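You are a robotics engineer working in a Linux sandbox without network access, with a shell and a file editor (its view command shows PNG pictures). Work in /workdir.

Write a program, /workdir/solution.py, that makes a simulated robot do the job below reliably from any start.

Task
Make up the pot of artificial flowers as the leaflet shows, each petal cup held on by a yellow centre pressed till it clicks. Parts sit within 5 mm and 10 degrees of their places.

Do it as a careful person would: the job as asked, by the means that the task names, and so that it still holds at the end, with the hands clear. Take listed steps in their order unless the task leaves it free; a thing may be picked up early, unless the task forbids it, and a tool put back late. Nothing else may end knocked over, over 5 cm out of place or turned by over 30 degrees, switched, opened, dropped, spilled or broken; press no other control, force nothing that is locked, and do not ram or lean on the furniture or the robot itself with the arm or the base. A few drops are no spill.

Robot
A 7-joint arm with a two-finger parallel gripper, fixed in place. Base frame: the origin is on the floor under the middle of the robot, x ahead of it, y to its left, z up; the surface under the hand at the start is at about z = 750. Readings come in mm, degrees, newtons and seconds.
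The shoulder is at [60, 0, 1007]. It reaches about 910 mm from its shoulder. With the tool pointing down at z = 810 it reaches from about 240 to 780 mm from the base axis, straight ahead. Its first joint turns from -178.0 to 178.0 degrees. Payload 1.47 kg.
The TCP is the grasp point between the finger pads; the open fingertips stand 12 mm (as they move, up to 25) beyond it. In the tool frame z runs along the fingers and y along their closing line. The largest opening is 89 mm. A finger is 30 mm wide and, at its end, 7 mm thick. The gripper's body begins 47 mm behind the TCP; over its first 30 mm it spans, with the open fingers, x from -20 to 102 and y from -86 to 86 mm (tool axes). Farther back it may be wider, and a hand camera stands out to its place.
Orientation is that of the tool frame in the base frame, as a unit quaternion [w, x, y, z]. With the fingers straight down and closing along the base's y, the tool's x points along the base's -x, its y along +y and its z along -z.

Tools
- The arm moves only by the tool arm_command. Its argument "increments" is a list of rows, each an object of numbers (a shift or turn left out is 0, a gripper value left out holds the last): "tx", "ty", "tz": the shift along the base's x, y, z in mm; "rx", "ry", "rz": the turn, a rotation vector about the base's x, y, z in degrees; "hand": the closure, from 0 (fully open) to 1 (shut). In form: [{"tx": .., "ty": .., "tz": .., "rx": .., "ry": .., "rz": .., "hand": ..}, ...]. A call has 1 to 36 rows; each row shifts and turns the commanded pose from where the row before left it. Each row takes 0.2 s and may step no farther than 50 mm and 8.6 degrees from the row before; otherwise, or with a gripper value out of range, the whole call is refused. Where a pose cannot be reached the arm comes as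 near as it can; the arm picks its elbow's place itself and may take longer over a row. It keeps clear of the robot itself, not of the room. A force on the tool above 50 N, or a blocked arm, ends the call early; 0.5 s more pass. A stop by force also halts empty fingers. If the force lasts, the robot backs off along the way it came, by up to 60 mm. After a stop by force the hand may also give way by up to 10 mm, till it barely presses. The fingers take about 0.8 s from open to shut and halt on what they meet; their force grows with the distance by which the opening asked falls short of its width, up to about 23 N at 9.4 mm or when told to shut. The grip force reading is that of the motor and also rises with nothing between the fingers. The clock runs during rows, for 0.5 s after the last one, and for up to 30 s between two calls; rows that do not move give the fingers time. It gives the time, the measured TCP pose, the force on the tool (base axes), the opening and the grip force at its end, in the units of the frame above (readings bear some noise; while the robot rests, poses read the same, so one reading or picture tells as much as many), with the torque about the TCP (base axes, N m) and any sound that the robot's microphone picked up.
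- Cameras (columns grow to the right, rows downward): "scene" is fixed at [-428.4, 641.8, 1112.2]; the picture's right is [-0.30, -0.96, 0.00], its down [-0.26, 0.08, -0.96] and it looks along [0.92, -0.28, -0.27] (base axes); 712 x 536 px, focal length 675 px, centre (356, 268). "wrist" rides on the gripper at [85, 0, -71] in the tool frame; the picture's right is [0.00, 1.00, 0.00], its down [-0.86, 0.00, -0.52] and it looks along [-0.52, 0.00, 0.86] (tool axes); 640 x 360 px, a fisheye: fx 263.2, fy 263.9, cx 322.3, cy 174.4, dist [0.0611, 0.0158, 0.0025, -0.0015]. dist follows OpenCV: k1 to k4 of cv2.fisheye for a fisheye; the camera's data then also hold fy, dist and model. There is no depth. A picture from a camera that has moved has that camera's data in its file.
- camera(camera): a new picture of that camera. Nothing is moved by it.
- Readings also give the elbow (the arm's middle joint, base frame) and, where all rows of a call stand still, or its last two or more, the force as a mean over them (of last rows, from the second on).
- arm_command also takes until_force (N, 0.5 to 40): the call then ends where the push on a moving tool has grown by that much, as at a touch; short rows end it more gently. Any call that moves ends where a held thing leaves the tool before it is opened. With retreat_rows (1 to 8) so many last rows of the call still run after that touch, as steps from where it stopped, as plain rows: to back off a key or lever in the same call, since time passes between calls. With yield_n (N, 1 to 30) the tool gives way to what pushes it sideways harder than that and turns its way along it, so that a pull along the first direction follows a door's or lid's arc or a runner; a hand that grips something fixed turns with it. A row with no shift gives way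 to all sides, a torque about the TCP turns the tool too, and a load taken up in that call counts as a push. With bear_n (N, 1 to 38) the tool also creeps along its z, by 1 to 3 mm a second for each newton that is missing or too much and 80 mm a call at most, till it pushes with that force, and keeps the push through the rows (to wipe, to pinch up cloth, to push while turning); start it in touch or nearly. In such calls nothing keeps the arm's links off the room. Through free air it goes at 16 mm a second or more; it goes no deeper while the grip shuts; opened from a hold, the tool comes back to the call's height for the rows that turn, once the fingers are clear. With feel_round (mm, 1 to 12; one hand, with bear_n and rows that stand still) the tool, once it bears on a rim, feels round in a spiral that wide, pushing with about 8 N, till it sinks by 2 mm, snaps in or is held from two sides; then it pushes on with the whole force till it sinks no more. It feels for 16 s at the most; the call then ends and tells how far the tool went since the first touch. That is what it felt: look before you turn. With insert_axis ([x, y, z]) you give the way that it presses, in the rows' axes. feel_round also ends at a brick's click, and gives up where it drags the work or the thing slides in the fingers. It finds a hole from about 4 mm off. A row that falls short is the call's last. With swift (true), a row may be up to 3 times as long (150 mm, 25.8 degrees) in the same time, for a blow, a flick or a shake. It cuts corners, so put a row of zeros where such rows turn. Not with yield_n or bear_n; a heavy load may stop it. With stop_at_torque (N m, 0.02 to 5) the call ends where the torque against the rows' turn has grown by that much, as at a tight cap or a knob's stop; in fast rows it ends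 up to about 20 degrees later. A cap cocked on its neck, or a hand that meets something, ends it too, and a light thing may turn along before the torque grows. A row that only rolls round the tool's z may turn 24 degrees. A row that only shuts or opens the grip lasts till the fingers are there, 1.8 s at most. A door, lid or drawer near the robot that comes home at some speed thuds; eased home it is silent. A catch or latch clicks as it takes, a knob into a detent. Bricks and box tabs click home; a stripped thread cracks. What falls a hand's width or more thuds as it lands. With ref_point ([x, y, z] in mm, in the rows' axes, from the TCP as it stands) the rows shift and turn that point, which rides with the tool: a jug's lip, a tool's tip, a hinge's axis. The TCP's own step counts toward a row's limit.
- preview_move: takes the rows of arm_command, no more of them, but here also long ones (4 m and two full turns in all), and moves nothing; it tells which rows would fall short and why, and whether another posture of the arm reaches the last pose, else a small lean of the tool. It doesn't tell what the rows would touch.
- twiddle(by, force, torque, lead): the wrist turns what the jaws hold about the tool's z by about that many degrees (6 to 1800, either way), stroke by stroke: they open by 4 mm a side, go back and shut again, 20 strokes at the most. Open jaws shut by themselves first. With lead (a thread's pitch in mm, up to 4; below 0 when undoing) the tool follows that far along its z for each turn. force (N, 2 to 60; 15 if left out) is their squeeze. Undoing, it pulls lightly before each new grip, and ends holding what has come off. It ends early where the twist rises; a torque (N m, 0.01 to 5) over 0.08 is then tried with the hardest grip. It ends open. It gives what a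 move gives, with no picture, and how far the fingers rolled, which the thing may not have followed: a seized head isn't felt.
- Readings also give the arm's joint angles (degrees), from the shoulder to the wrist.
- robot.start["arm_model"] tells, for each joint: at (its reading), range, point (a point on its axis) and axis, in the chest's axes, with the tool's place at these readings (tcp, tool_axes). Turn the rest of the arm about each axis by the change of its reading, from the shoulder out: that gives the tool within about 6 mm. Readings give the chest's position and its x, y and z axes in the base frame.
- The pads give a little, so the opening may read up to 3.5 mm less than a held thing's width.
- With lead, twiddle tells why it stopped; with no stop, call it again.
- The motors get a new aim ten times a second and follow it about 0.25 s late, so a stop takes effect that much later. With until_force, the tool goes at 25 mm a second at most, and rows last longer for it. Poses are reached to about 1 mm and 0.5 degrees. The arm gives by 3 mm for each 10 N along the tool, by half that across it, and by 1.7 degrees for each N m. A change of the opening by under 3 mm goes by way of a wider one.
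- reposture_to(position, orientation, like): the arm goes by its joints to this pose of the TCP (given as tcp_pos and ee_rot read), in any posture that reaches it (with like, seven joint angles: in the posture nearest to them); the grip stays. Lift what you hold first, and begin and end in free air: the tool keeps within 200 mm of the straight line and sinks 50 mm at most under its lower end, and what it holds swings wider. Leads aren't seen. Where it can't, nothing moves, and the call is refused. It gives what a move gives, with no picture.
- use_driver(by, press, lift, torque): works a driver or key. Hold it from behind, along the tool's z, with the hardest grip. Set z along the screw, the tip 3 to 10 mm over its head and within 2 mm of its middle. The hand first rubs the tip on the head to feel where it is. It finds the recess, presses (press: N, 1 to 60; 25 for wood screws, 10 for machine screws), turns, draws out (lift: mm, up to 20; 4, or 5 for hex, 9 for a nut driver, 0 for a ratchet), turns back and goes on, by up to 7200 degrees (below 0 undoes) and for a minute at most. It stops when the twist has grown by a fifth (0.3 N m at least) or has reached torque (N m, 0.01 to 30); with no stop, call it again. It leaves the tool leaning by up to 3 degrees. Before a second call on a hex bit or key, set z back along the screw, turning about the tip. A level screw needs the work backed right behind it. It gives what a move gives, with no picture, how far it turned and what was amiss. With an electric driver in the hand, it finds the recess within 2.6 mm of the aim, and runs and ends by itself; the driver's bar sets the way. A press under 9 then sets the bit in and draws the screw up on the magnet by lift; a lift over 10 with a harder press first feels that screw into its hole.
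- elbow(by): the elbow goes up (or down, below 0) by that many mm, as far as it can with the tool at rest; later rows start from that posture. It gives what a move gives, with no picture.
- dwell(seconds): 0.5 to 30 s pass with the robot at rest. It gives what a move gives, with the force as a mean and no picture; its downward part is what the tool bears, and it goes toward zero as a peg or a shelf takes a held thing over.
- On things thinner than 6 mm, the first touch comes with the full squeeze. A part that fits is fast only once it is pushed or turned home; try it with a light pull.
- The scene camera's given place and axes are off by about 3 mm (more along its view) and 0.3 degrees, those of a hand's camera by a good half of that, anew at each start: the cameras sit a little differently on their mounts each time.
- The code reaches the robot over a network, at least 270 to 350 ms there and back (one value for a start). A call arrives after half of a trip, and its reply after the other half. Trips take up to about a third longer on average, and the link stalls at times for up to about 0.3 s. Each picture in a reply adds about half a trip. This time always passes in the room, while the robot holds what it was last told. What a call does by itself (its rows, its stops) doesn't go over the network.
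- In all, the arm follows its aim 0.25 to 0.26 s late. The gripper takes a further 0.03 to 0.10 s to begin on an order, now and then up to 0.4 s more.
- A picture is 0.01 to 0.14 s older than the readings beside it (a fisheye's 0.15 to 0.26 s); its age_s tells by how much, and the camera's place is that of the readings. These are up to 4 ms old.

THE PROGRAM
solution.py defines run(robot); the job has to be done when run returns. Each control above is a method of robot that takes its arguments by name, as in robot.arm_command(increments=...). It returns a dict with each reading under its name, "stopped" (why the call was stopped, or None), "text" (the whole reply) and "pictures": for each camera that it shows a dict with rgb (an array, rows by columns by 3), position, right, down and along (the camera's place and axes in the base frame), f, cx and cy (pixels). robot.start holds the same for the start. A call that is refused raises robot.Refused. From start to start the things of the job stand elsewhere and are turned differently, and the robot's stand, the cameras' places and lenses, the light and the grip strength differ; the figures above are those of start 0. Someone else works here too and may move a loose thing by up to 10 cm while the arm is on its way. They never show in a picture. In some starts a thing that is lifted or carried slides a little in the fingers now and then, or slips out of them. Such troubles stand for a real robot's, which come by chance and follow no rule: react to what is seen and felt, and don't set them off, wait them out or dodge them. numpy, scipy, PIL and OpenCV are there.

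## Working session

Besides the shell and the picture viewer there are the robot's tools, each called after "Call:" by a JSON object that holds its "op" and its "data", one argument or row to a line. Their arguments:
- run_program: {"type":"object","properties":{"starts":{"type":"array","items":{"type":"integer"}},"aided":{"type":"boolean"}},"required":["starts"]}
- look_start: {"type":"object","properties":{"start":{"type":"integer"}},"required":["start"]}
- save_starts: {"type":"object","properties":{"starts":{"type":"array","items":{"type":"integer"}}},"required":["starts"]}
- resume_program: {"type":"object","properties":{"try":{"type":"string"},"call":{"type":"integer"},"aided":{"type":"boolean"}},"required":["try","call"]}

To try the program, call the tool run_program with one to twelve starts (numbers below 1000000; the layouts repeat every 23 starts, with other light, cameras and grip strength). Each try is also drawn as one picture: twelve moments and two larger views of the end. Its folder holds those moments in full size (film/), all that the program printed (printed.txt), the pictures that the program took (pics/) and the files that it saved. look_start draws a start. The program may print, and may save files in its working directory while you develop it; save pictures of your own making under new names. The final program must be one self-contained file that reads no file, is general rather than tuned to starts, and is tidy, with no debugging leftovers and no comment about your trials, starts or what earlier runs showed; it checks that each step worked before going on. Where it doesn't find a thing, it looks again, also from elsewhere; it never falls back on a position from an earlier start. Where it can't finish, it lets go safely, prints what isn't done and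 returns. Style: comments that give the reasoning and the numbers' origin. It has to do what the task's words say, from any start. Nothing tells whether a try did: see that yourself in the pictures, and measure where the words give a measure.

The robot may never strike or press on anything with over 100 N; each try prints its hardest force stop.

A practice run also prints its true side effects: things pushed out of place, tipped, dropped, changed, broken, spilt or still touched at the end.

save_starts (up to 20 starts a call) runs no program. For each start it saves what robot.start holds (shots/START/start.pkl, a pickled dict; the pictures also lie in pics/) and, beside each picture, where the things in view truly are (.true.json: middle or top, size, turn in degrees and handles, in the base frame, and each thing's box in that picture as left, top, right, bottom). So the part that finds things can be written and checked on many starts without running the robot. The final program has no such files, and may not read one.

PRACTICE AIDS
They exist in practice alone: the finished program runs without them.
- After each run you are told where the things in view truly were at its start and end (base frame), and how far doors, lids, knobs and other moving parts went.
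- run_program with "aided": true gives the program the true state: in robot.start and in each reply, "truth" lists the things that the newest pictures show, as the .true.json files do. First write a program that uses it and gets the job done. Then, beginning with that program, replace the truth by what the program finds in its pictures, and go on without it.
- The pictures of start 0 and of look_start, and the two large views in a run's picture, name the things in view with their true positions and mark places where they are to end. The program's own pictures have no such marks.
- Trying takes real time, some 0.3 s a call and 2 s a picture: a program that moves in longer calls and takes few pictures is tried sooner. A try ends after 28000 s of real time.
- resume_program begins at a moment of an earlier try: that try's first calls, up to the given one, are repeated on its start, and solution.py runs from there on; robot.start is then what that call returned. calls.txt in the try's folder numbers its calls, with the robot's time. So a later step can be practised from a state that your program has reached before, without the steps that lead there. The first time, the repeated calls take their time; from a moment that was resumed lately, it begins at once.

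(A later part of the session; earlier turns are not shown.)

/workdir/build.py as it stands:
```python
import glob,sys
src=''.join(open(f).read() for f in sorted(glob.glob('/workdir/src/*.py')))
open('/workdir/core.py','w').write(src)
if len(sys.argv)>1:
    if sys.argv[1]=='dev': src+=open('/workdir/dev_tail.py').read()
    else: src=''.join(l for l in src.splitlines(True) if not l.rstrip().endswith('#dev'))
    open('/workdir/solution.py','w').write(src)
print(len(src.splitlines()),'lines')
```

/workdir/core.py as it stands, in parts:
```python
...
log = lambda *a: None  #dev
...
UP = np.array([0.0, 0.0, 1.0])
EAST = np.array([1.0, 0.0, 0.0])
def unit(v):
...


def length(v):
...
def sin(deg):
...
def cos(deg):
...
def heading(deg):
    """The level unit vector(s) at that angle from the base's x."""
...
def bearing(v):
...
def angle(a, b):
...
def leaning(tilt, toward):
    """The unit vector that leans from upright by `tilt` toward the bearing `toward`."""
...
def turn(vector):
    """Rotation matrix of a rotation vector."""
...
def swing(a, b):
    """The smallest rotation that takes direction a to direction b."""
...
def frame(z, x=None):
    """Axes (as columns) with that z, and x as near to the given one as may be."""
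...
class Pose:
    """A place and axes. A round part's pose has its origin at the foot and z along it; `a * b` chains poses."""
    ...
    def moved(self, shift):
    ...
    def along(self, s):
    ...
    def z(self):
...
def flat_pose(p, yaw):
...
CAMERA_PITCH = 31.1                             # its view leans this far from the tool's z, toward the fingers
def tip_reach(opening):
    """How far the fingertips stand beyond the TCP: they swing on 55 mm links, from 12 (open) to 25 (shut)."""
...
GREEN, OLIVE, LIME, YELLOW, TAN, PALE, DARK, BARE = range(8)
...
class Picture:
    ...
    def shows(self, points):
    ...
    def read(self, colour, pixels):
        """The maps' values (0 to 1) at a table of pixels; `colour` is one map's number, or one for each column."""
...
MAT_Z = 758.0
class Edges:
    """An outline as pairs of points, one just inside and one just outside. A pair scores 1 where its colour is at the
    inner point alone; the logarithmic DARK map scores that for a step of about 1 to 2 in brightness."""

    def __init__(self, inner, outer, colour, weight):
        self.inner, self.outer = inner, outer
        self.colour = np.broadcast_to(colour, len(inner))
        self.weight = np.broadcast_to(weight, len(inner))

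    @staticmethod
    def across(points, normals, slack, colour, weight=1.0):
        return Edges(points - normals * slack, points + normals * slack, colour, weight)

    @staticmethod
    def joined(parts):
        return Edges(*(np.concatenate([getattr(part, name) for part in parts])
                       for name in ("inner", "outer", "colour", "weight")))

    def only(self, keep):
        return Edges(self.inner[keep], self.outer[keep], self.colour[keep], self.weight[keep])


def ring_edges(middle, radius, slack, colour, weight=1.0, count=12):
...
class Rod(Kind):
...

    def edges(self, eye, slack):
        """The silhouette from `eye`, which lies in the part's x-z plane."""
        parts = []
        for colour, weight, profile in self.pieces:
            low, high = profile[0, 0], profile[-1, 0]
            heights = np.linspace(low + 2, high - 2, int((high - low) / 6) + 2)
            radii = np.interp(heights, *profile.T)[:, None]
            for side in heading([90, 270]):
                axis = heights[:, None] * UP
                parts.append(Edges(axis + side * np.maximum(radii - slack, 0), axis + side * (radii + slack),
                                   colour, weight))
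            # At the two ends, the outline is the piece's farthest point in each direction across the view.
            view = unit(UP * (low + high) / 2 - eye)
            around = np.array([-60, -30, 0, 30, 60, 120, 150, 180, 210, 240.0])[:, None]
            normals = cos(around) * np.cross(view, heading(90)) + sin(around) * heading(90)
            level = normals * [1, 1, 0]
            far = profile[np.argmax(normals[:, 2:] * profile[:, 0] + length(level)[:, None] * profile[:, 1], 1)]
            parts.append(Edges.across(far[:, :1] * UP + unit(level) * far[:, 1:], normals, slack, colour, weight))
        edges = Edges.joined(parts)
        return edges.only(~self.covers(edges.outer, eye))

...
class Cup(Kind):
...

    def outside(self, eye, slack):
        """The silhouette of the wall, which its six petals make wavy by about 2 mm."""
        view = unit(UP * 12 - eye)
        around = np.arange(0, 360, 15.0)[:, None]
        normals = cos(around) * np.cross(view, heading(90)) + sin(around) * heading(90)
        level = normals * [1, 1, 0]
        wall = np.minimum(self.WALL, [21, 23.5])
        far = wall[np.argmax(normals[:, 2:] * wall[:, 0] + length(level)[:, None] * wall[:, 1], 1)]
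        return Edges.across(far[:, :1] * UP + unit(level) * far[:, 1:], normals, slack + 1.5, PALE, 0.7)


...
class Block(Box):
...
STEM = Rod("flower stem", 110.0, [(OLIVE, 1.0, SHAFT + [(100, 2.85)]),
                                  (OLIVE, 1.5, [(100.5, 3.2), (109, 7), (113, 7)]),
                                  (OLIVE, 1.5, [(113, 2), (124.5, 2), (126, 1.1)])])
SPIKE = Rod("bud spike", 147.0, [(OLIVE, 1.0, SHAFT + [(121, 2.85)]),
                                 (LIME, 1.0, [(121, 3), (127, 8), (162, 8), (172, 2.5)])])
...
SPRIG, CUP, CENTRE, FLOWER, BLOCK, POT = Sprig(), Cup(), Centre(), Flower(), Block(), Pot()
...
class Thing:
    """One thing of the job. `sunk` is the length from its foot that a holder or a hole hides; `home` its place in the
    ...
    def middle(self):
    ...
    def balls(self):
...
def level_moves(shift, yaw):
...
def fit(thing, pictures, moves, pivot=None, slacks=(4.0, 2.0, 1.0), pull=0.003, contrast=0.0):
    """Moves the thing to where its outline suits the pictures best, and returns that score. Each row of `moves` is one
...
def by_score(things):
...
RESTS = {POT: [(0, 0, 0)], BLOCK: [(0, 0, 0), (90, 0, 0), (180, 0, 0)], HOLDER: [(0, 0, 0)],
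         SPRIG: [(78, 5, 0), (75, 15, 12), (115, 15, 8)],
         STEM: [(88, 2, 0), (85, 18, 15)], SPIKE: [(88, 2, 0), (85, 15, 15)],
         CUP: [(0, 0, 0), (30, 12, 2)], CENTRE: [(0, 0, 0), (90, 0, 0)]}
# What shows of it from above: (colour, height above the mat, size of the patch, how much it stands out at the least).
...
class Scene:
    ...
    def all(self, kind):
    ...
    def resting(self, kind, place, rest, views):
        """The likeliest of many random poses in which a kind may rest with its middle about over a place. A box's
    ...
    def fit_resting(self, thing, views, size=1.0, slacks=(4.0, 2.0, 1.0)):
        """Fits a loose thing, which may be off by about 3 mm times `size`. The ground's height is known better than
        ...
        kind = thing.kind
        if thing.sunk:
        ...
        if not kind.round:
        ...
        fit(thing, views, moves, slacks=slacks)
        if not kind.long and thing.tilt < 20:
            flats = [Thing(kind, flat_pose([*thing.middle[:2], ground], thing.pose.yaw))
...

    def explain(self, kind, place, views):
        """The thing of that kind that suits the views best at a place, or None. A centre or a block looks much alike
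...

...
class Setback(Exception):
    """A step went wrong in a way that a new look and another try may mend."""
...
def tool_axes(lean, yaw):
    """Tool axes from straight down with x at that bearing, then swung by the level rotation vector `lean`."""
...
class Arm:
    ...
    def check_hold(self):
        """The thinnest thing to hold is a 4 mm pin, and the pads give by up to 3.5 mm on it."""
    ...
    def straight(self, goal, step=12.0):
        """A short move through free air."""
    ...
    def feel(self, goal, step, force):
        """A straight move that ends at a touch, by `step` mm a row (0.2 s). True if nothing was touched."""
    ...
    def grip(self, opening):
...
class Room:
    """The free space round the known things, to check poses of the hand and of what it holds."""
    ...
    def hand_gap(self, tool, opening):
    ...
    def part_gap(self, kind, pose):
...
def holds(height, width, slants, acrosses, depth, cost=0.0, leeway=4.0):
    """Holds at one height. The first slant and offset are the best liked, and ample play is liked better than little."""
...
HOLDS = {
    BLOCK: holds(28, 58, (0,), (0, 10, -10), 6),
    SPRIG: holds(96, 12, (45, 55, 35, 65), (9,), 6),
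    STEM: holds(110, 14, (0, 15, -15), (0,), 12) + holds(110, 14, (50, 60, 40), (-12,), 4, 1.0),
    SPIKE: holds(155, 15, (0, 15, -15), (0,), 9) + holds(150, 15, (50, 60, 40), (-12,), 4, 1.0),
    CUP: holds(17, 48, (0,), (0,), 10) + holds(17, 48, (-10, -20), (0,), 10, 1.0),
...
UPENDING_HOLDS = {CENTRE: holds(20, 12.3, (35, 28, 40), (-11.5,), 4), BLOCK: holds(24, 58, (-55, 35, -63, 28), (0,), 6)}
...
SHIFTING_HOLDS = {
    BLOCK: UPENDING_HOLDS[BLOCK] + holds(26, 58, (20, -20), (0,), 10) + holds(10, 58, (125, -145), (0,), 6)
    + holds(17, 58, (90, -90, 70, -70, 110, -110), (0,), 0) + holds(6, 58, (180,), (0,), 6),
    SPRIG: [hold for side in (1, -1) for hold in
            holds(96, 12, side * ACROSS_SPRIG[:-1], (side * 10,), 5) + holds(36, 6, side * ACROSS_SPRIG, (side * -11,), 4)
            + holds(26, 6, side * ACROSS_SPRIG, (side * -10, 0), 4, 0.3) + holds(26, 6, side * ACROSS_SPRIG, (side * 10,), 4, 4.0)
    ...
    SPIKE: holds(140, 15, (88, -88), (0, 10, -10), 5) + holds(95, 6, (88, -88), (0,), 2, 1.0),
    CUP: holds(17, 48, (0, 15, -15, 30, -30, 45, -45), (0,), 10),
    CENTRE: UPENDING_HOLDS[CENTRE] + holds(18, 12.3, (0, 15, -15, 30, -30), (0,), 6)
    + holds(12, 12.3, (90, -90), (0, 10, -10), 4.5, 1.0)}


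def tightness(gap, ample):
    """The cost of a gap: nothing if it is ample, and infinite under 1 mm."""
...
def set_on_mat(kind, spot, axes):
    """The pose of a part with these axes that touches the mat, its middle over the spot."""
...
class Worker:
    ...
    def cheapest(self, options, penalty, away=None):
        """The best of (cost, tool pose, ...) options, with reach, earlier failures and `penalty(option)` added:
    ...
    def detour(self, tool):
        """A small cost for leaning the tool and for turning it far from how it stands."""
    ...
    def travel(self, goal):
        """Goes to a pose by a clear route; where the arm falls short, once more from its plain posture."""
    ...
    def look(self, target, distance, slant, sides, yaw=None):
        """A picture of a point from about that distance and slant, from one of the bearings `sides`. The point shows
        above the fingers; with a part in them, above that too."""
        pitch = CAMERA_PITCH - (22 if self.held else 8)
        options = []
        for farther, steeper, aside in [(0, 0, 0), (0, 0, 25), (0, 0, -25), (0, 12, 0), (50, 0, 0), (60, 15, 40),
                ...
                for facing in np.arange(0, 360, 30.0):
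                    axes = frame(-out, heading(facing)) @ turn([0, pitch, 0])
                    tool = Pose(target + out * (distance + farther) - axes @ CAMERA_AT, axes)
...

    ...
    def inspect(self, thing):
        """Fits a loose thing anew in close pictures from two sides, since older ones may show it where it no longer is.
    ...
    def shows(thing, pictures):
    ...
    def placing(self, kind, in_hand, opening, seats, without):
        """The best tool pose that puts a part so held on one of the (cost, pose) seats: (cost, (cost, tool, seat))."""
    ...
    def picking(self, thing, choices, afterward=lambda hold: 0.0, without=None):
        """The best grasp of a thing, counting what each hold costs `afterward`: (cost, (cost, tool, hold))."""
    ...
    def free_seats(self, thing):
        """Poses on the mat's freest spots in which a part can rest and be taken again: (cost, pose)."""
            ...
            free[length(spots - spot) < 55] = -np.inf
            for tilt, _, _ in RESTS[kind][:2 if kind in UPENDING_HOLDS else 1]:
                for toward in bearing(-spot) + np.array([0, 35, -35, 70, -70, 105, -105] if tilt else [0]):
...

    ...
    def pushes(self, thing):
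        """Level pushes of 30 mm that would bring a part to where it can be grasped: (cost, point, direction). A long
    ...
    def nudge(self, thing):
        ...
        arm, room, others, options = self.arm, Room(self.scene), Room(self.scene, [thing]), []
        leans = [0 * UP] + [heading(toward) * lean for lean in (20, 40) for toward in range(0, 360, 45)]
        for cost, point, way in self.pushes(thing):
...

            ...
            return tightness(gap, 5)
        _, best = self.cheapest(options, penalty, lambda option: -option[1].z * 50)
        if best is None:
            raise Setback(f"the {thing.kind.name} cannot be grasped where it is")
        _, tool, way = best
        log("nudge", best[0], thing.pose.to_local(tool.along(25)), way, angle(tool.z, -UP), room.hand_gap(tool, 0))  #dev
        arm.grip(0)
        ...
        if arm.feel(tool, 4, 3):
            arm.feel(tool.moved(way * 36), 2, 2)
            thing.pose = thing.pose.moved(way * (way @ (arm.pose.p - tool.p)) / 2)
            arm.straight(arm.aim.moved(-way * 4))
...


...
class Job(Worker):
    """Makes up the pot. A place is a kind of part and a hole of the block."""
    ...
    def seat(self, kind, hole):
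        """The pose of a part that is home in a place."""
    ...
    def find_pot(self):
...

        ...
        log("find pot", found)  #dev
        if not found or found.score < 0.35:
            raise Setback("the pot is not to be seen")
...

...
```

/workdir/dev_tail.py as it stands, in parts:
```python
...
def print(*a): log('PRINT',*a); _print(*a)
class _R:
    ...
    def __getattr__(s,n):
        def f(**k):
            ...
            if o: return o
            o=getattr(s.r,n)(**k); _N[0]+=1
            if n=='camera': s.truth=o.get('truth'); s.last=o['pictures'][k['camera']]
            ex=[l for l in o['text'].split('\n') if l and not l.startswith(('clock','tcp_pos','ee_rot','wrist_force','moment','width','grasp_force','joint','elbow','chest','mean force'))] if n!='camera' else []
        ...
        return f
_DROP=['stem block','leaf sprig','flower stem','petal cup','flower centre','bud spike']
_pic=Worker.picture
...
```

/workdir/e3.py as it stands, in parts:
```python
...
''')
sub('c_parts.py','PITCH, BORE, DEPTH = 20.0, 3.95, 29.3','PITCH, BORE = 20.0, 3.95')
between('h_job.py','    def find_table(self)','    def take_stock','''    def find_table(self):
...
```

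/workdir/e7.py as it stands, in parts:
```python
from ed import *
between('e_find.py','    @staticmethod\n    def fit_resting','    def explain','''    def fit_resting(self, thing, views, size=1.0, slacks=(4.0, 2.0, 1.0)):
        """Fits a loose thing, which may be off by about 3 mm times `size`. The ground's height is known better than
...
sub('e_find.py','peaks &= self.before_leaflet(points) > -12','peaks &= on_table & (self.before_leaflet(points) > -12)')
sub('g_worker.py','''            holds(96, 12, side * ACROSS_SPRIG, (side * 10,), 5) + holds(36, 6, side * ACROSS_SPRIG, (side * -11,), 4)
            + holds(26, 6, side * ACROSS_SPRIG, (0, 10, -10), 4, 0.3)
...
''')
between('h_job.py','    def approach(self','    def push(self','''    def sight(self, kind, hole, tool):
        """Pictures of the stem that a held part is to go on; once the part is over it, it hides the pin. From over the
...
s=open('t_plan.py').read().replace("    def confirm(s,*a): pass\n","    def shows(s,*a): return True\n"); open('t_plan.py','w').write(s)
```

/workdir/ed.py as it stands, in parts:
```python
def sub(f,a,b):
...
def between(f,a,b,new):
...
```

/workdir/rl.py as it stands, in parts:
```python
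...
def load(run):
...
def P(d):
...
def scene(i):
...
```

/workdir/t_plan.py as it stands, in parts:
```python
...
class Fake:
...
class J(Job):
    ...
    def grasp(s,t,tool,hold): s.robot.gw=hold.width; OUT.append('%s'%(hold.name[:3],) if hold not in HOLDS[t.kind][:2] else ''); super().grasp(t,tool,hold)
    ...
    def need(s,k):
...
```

View /workdir/v/a.png

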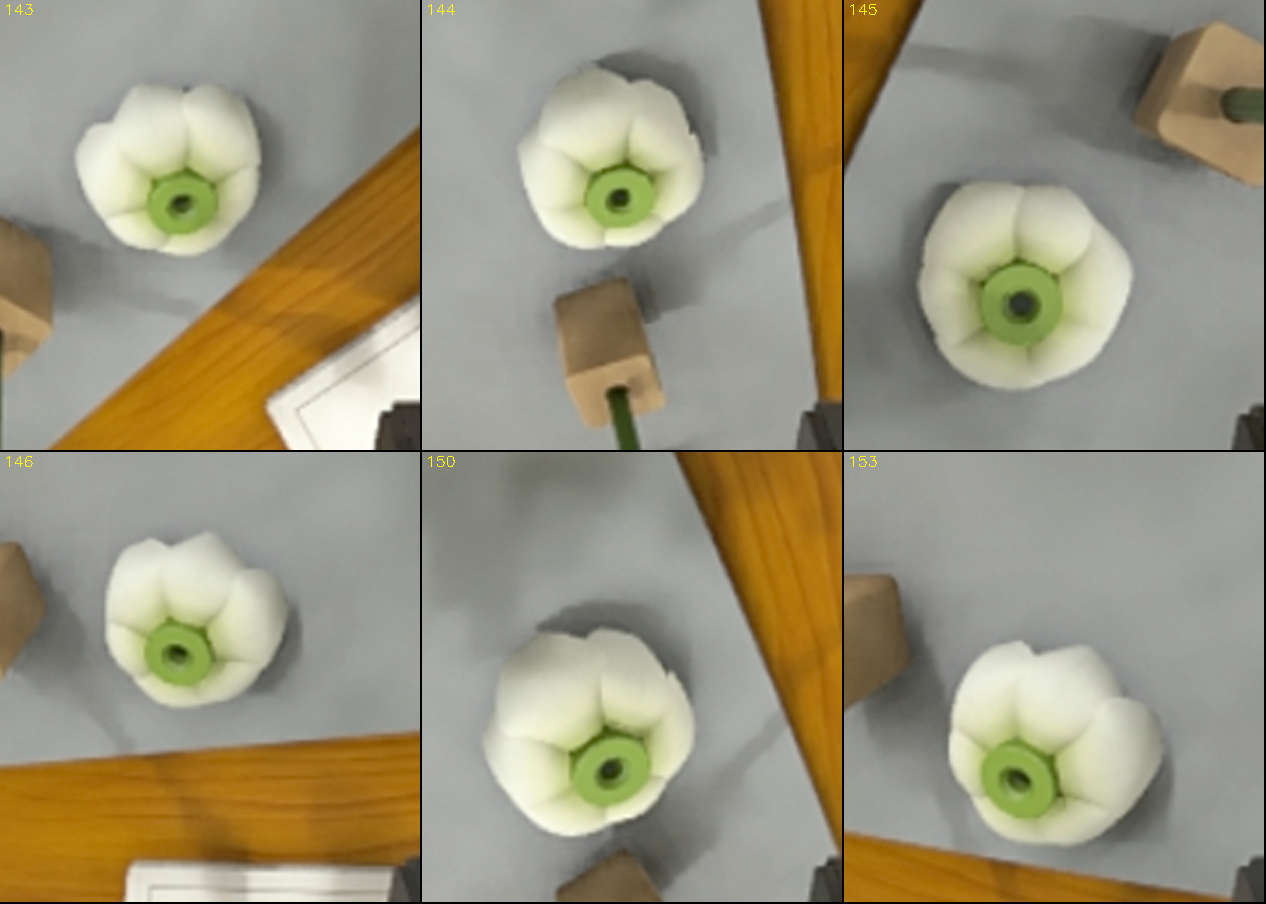

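```bash
cd /workdir && cp -r src src_026 && cat > e8.py <<'E'
from ed import *
# upside-down cup
between('c_parts.py','''    def edges(self, eye, slack):
        floor = Edges.joined([ring_edges(UP * self.FLOOR''','''    def outside(self, eye, slack):''','''    def disc(self, height, slack):
        return Edges.joined([ring_edges(UP * height, self.DISC, slack, LIME, count=24),
                             ring_edges(UP * height, self.HOLE, min(slack, 2), DARK)])

    def edges(self, eye, slack):
        """From below, the disc's underside shows. From above, the near petals hide what is seen through the wall below
        their notches, at a height of 17 mm."""
        if unit(eye)[2] < -sin(20):
            return Edges.joined([self.disc(0.0, slack), self.outside(eye, slack)])
        floor = self.disc(self.FLOOR, slack)
        sight = unit(eye - floor.outer)
        crossing = floor.outer + sight * (17 - self.FLOOR) / np.maximum(sight[:, 2:], 0.05)
        return Edges.joined([floor.only(length(crossing[:, :2]) < 22), self.outside(eye, slack)])

''')
sub('e_find.py',"CUP: [(0, 0, 0), (30, 12, 2)],","CUP: [(0, 0, 0), (30, 12, 2), (180, 0, 0)],")
between('e_find.py','''        if not kind.long and thing.tilt < 20:''','''    def explain(self''','''        if not kind.long and abs(thing.pose.z[2]) > cos(20):
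            axes = swing(thing.pose.z, UP * np.sign(thing.pose.z[2])) @ thing.pose.R
            flats = [Thing(kind, Pose([*thing.middle[:2], ground + kind.height * (thing.tilt > 90)], axes))
                     for ground in np.unique(self.ground(thing.middle + heading([0, 90, 180, 270]) * 8))]
            for flat in flats:
                fit(flat, views, level_moves(1.5, 0.0 if kind.round else 0.7), slacks=slacks[-2:])
            if by_score(flats)[0].score > thing.score - 0.08:
                thing.pose = by_score(flats)[0].pose
        # An upturned cup looks much like an upright one that hovers, so hovering counts against a fit.
        thing.score -= 0.1 * (thing.balls()[:, 2].min() > MAT_Z + 12)
        return thing.score

''')
sub('g_worker.py','''    CUP: holds(17, 48, (0, 15, -15, 30, -30, 45, -45), (0,), 10),
''','''    CUP: holds(17, 48, (0, 15, -15, 30, -30, 45, -45), (0,), 10) + holds(14, 48, (125, 118), (-10,), 4)
    + holds(14, 48, (-145,), (10,), 4, 0.5),
''')
sub('g_worker.py','''    + holds(12, 12.3, (90, -90), (0, 10, -10), 4.5, 1.0)}
''','''    + holds(12, 12.3, (90, -90), (0, 10, -10), 4.5, 1.0) + holds(12, 12.3, (60, -120, -145, -155), (-11.5,), 4, 1.5)}
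# The tilts at which a part may be let go. A cup's weight is low, so that it rolls back onto its base from its side.
LETTING_GO = {BLOCK: (0, 90), SPRIG: (78,), STEM: (88,), SPIKE: (88,), CUP: (0, 88), CENTRE: (0, 90)}
''')
sub('g_worker.py',"holds(150, 15, (50, 60, 40), (-12,), 4, 1.0)","holds(150, 15, (45, 38, 49), (-12,), 4, 1.0)")
between('g_worker.py','''            for tilt, _, _ in RESTS[kind][:2''','''    @staticmethod
    def aligned''','''            for tilt in LETTING_GO[kind]:
                for toward in bearing(-spot) + np.array([0, 35, -35, 70, -70, 105, -105] if tilt else [0]):
                    pose = set_on_mat(kind, spot, frame(leaning(tilt, toward), UP if tilt else heading(toward)))
                    cost = tightness(room.part_gap(kind, pose.moved(UP * 12)) - 4, 12)
                    if cost < np.inf:
                        rest = flat_pose(spot, 0) if kind is CUP else pose
                        again = UPENDING_HOLDS[kind] if tilt == 90 else HOLDS[kind]
                        cost += self.picking(Thing(kind, rest), again, without=thing)[0]
                    # A short part is laid on its side only where the hand cannot stand it up.
                    seats.append((cost + 8 * (tilt > 0 and not kind.long), pose))
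        seats = sorted((seat for seat in seats if seat[0] < np.inf), key=lambda seat: seat[0])
        return seats[:16] + [seat for seat in seats[16:] if seat[1].z[2] < 0.1][:8]

''')
# looking past a long part
sub('g_worker.py','''        above the fingers; with a part in them, above that too."""
        pitch = CAMERA_PITCH - (22 if self.held else 8)
''','''        above the fingers; with a short part in them, above that too, and with a long one, beside it."""
        beside = bool(self.held) and self.held.kind.long
        aim = turn([18 * beside, 0, 0]) @ turn([0, CAMERA_PITCH - (22 if self.held else 8), 0])
''')
sub('g_worker.py',"axes = frame(-out, heading(facing)) @ turn([0, pitch, 0])","axes = frame(-out, heading(facing)) @ aim")
sub('h_job.py',"if not found or found.score < 0.35:","if not found or found.score < (0.25 if length(found.middle - pot.middle) < 5 else 0.35):")
# nudge
between('g_worker.py','''        leans = [0 * UP] + [heading(toward)''','''        _, best = self.cheapest(options, penalty, lambda option: -option[1].z * 50)
        if best is None:
            raise Setback(f"the {thing.kind.name} cannot be grasped''','''        leans = [0 * UP] + [heading(toward) * lean for lean in (20, 40, 58) for toward in range(0, 360, 45)]
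        for cost, point, way in self.pushes(thing):
            for axes in [tool_axes(lean, bearing(way) + yaw) for lean in leans for yaw in (90, -90, 0, 180)]:
                for off in range(12, 62, 6):
                    tips = np.r_[(point - way * off)[:2], self.scene.ground(point) + 3 + np.abs(axes[2, :2]) @ [16, 7]]
                    tool = Pose(tips - axes[:, 2] * tip_reach(0), axes)
                    options.append((cost + off / 8 + self.detour(tool), tool, way * (off + 18)))

        def penalty(option):
            _, tool, stroke = option
            gap = Room.FAR
            for where, shift in [(room, -tool.z * far) for far in (0, 15, 30, 50)] \\
                    + [(others, stroke * share) for share in (0.33, 0.67, 1)]:
                gap = min(gap, where.hand_gap(tool.moved(shift), 0)) if gap >= 1 else gap
            return tightness(gap, 5)
''')
sub('g_worker.py',"_, tool, way = best\n        log(\"nudge\"","_, tool, stroke = best\n        way = unit(stroke)\n        log(\"nudge\"")
sub('g_worker.py',"arm.feel(tool.moved(way * 36), 2, 2)\n            thing.pose = thing.pose.moved(way * (way @ (arm.pose.p - tool.p)) / 2)",
 "arm.feel(tool.moved(stroke), 2, 2)\n            thing.pose = thing.pose.moved(way * 15 * (not arm.stopped))")
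E
python e8.py && python build.py && cat ed.py && cat > t_cup.py <<'E'
from rl import *
D=load('026_start16')
sc=scene(0); sc.mat.pose=Pose([0,0,MAT_Z]); 
import core
class S(Scene):
    def ground(s,p): return np.full(np.shape(p)[:-1],MAT_Z)
sc=S(sc.mat)
for name,ns,at in (('up',(143,144),[559,423,766]),('up',(146,147),[559,423,766]),('up far',(116,117,118),[559,423,766]),('normal',(119,120),[495,322,766]),('normal',(127,128),[421,267,766]),('normal far',(116,117,118),[495,322,766])):
    V=[P(D[n]) for n in ns]
    out=[]
    for rest in RESTS[CUP]:
        for t in sc.resting(CUP,np.array(at,float),rest,V):
            sc.fit_resting(t,V,slacks=(3.,2.,1.5)); out.append('%s: %s t%.0f s%.2f'%(rest[0],np.round(t.pose.along(12),1),t.tilt,t.score))
    print(name,' | '.join(out))
E
python t_cup.py
```

```text
2096 lines
def sub(f,a,b):
    f='src/'+f if not f.endswith('_tail.py') else f
    s=open(f).read(); assert s.count(a)==1,(f,s.count(a),a); open(f,'w').write(s.replace(a,b))
def between(f,a,b,new):
    f='src/'+f; s=open(f).read(); i=s.index(a); j=s.index(b,i) if b else len(s); open(f,'w').write(s[:i]+new+s[j:])
up 0: [563.8 421.2 770. ] t0 s0.30 | 30: [562.5 423.1 774.3] t32 s0.32 | 180: [561.9 421.8 770. ] t180 s0.67
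up 0: [561.3 421.9 784.2] t17 s0.42 | 30: [563.  422.8 774.2] t36 s0.36 | 180: [561.9 421.8 770. ] t180 s0.68
up far 0: [561.8 419.8 770. ] t0 s0.48 | 30: [562.2 421.4 771.1] t33 s0.49 | 180: [562.  422.1 770. ] t180 s0.74
normal 0: [495.7 321.6 770. ] t0 s0.56 | 30: [495.7 321.6 770. ] t0 s0.56 | 180: [491.8 326.2 770. ] t180 s0.40
normal 0: [421.  267.3 770. ] t0 s0.56 | 30: [421.1 267.4 770. ] t0 s0.56 | 180: [419.6 268.3 771.8] t157 s0.43
normal far 0: [495.3 322.5 770. ] t0 s0.71 | 30: [495.3 322.5 770. ] t0 s0.71 | 180: [495.7 321.1 770. ] t180 s0.37
```

```bash
cd /workdir && python - <<'E'
from ed import *
sub('dev_tail.py',"_DROP=['stem block','leaf sprig','flower stem','petal cup','flower centre','bud spike']",'''_DROP=['bud spike']
_fill=Job.fill
def _drilled(s,kind,hole):
    if 'truth' in s.robot.start:
        if not hasattr(s,'drills'):
            s.rng=np.random.default_rng(int(s.robot.start['pictures']['wrist']['rgb'].sum())+1)
            s.drills=[CUP]+[BLOCK]*(s.rng.random()<.45)+[CENTRE]*(s.rng.random()<.45)
        if kind in s.drills and (kind is not CENTRE or hole==Block.SIDES[-1]):
            s.drills.remove(kind)
            hs={CUP:holds(17,48,(-60,-55),(-8,),6),BLOCK:holds(24,58,(-55,-60),(0,),6),CENTRE:HOLDS[CENTRE]}[kind]
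            thing=min(s.need(kind),key=lambda t:s.picking(t,hs)[0]); s.inspect(thing)
            best=s.picking(thing,hs)[1]
            if best:
                s.grasp(thing,*best[1:])
                tilt={CUP:128,BLOCK:s.rng.choice([90,124]),CENTRE:0}[kind]
                spots=[(c,q.p) for c,q in s.free_seats(thing) if q.z[2]>.9][:5]
                if kind is CENTRE: spots=[(0,s.scene.all(POT)[0].middle+heading(s.rng.uniform(0,360))*92)]
                seats=[(c+h/30,set_on_mat(kind,p,frame(leaning(tilt,t),UP if tilt else EAST)).moved(UP*h)) for c,p in spots for t in range(0,360,45) for h in (10,40,70,100,130,200)]
                best=s.placing(kind,s.in_hand,s.hold.width+14,seats,[thing])[1]
                if best: s.travel(best[1])
                log('INJECT',kind.name,tilt,bool(best),(s.arm.pose*s.in_hand).p)
                s.arm.grip(s.hold.width+14); s.arm.straight(s.arm.aim.moved(UP*40-s.arm.aim.z*20)) if s.arm.opening>2 else 0
                s.in_hand=s.in_hand.moved(np.array([0,0,20.])); s.arm.grip(0); s.arm.check_hold()
    return _fill(s,kind,hole)
Job.fill=_drilled''')
sub('dev_tail.py',"            o=getattr(s.r,n)(**k); _N[0]+=1\n","            if _N[0]>1000 and 'truth' in s.start: raise SystemExit('drill too long')\n            o=getattr(s.r,n)(**k); _N[0]+=1\n")
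E
python build.py dev && sed -n 1,40p t_plan.py && timeout 500 python t_plan.py 2>&1 | tail -8 | cut -c1-200
```

```text
2174 lines
from rl import *
import sys
st0=pickle.load(open('shots/7/start.pkl','rb'))
class Fake:
    class Refused(Exception): pass
    def __init__(s): 
        s.start=st0; s.p=Pose([460,200,1110],tool_axes(heading(-65)*24,25)); s.w=88.9; s.t=0; s.J=[0]*7; s.reach=Reach(st0); s.job=None
    def reply(s):
        x,y,z,w=Rotation.from_matrix(s.p.R).as_quat(); s.J=s.reach.solve([s.p])[0][0]
        return {'ee_rot':[w,x,y,z],'tcp_pos':s.p.p,'width':s.w,'joint angles':s.J,'wrist_force':[0,0,0],'elbow':[*(s.p.p[:2]*.2+[48,0]),1300],'stopped':None,'text':''}
    def arm_command(s,increments,**k):
        for r in increments:
            assert length(np.array([r.get(a,0) for a in('tx','ty','tz')]))<50 and length(np.array([r.get(a,0) for a in('rx','ry','rz')]))<8.6, r
            s.p=Pose(s.p.p+[r.get(a,0) for a in('tx','ty','tz')],turn([r.get(a,0) for a in('rx','ry','rz')])@s.p.R)
            if 'hand' in r: s.w=88.9*(1-r['hand']) if r['hand']<1 else s.gw
        s.t+=.2*len(increments)+.9; return s.reply()
    def elbow(s,by): return s.reply()
    def reposture_to(s,position,orientation,like):
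        w,x,y,z=orientation; s.p=Pose(position,Rotation.from_quat([x,y,z,w]).as_matrix()); s.t+=4; return s.reply()
OUT=[]
class NP:
    tool=Pose([0,0,0])
    def without(s,a): return s
Scene.fit_resting=staticmethod(lambda *a,**k:None); Scene.explain=lambda *a:None
class J(Job):
    def clear_route(s,g,a):
        r=super().clear_route(g,a)
        if a<14 or (r and len(r)>4): OUT.append('R%d/%d'%(a,len(r or [])))
        return r
    def picture(s): s.robot.t+=.6; return NP()
    def shows(s,*a): return True
    def calibrate(s): pass
    def nudge(s,t):
        p=t.pose; s.inspect=lambda t:None; super().nudge(t); del s.inspect; OUT.append('NUDGED'); t.pose=Pose(p.p+(t.pose.p-p.p)*2,p.R)
    def measure_held(s,p): return True
    def track_pot(s,*p): return True
    def track_stem(s,h,p): return True
    def check(s,t): pass
    def search(s,t): pass
    def grasp(s,t,tool,hold): s.robot.gw=hold.width; OUT.append('%s'%(hold.name[:3],) if hold not in HOLDS[t.kind][:2] else ''); super().grasp(t,tool,hold)
```

```bash
cd /workdir && sed -n 41,70p t_plan.py; cat > t_flip.py <<'E'
import sys; sys.argv=['x']
exec(open('t_plan.py').read())
for i in (0,7,16):
    r=Fake(); j=J(r); j.scene=scene(i); r.job=j
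    cup=j.scene.all(CUP)[0]; cup.pose=Pose(cup.pose.p+UP*24,turn(EAST*180)@flat_pose(0*UP,0).R)
    spots=j.free_seats(cup)
    sh=lambda hold: j.placing(CUP,hold.pose,hold.width+8,spots,[cup])[0]
    c,b=j.picking(cup,SHIFTING_HOLDS[CUP]+HOLDS[CUP],sh)
    print(i,len(spots),c,b and b[2].name)
    if b:
        c2,b2=j.placing(CUP,b[2].pose,56,spots,[cup]); print('  ',c2,angle(b2[2].z,UP),angle(b2[1].z,-UP),b2[1].R[2,0])
E
python t_flip.py
```

```text
    def push(s,kind,tool,seat): s.arm.feel(tool,1.5,3); return True
    def find_table(s): s.arm.note(s.robot.reply()); s.arm.aim=s.arm.pose
    def need(s,k):
        if not s.scene.loose(k): raise Setback('none')
        return s.scene.loose(k)
    def put_down(s,seats=None):
        t=s.held; super().put_down(seats); OUT.append('->t%d'%t.tilt)
def lg(*a):
    if a[0]=='==' and OUT and OUT[-1].startswith(('!!','|')): return
    if a[0]=='==': OUT.append('|'+a[1].split()[-1][:3])
    if a[0]=='fetch': OUT.append('%.1f'%a[3])
    if a[0]=='shift': OUT.append('SHIFT%.1f/%d'%a[1:3])
    if a[0]=='nudge': OUT.append('nudge%s'%(a[1:],))
    if a[0].startswith('travel'): OUT.append('REPOSTURE')
core.match=lambda *a:0; core.log=lg; core.print=lambda s: OUT.append('!!'+s[-22:]) if not any(o=='!!'+s[-22:] for o in OUT[-6:]) else None
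if __name__=='__main__':
  for i in map(int,sys.argv[1:]):
    OUT.clear(); t0=time.process_time(); r=Fake(); j=J(r); j.scene=scene(i)
    for c in j.scene.all(CENTRE):
        if c.tilt>45 and j.scene.beyond_mat(c.pose.p)>j.scene.beyond_mat(c.pose.along(25)): c.pose=c.pose*Pose(UP*25,turn(EAST*180))
    for c in j.scene.all(CENTRE):
        if c.tilt<10: c.pose=Pose([*c.pose.p[:2],758 if c.pose.p[2]>755 else 750])
    for c in j.scene.all(CUP):
        if j.scene.beyond_mat(c.pose.p)<-10: c.pose=Pose([*c.pose.p[:2],758])
    j.make_up()
    print(i,'cpu %.0f robot %.0f'%(time.process_time()-t0,r.t),' '.join(o for o in OUT if o)[:520],flush=True)
0 24 9.971633590263703 (14, 125, -10, 4, 14)
   8.740002285354585 88.00000000000401 37.00000000014942 -0.6018150231508457
7 24 10.915594417737342 (14, 125, -10, 4, 14)
   8.740002285354585 88.00000000000401 37.00000000014942 -0.6018150231508457
16 24 9.849092181876896 (14, 125, -10, 4, 14)
   8.740002285354585 88.00000000000401 37.00000000014942 -0.6018150231508457
```

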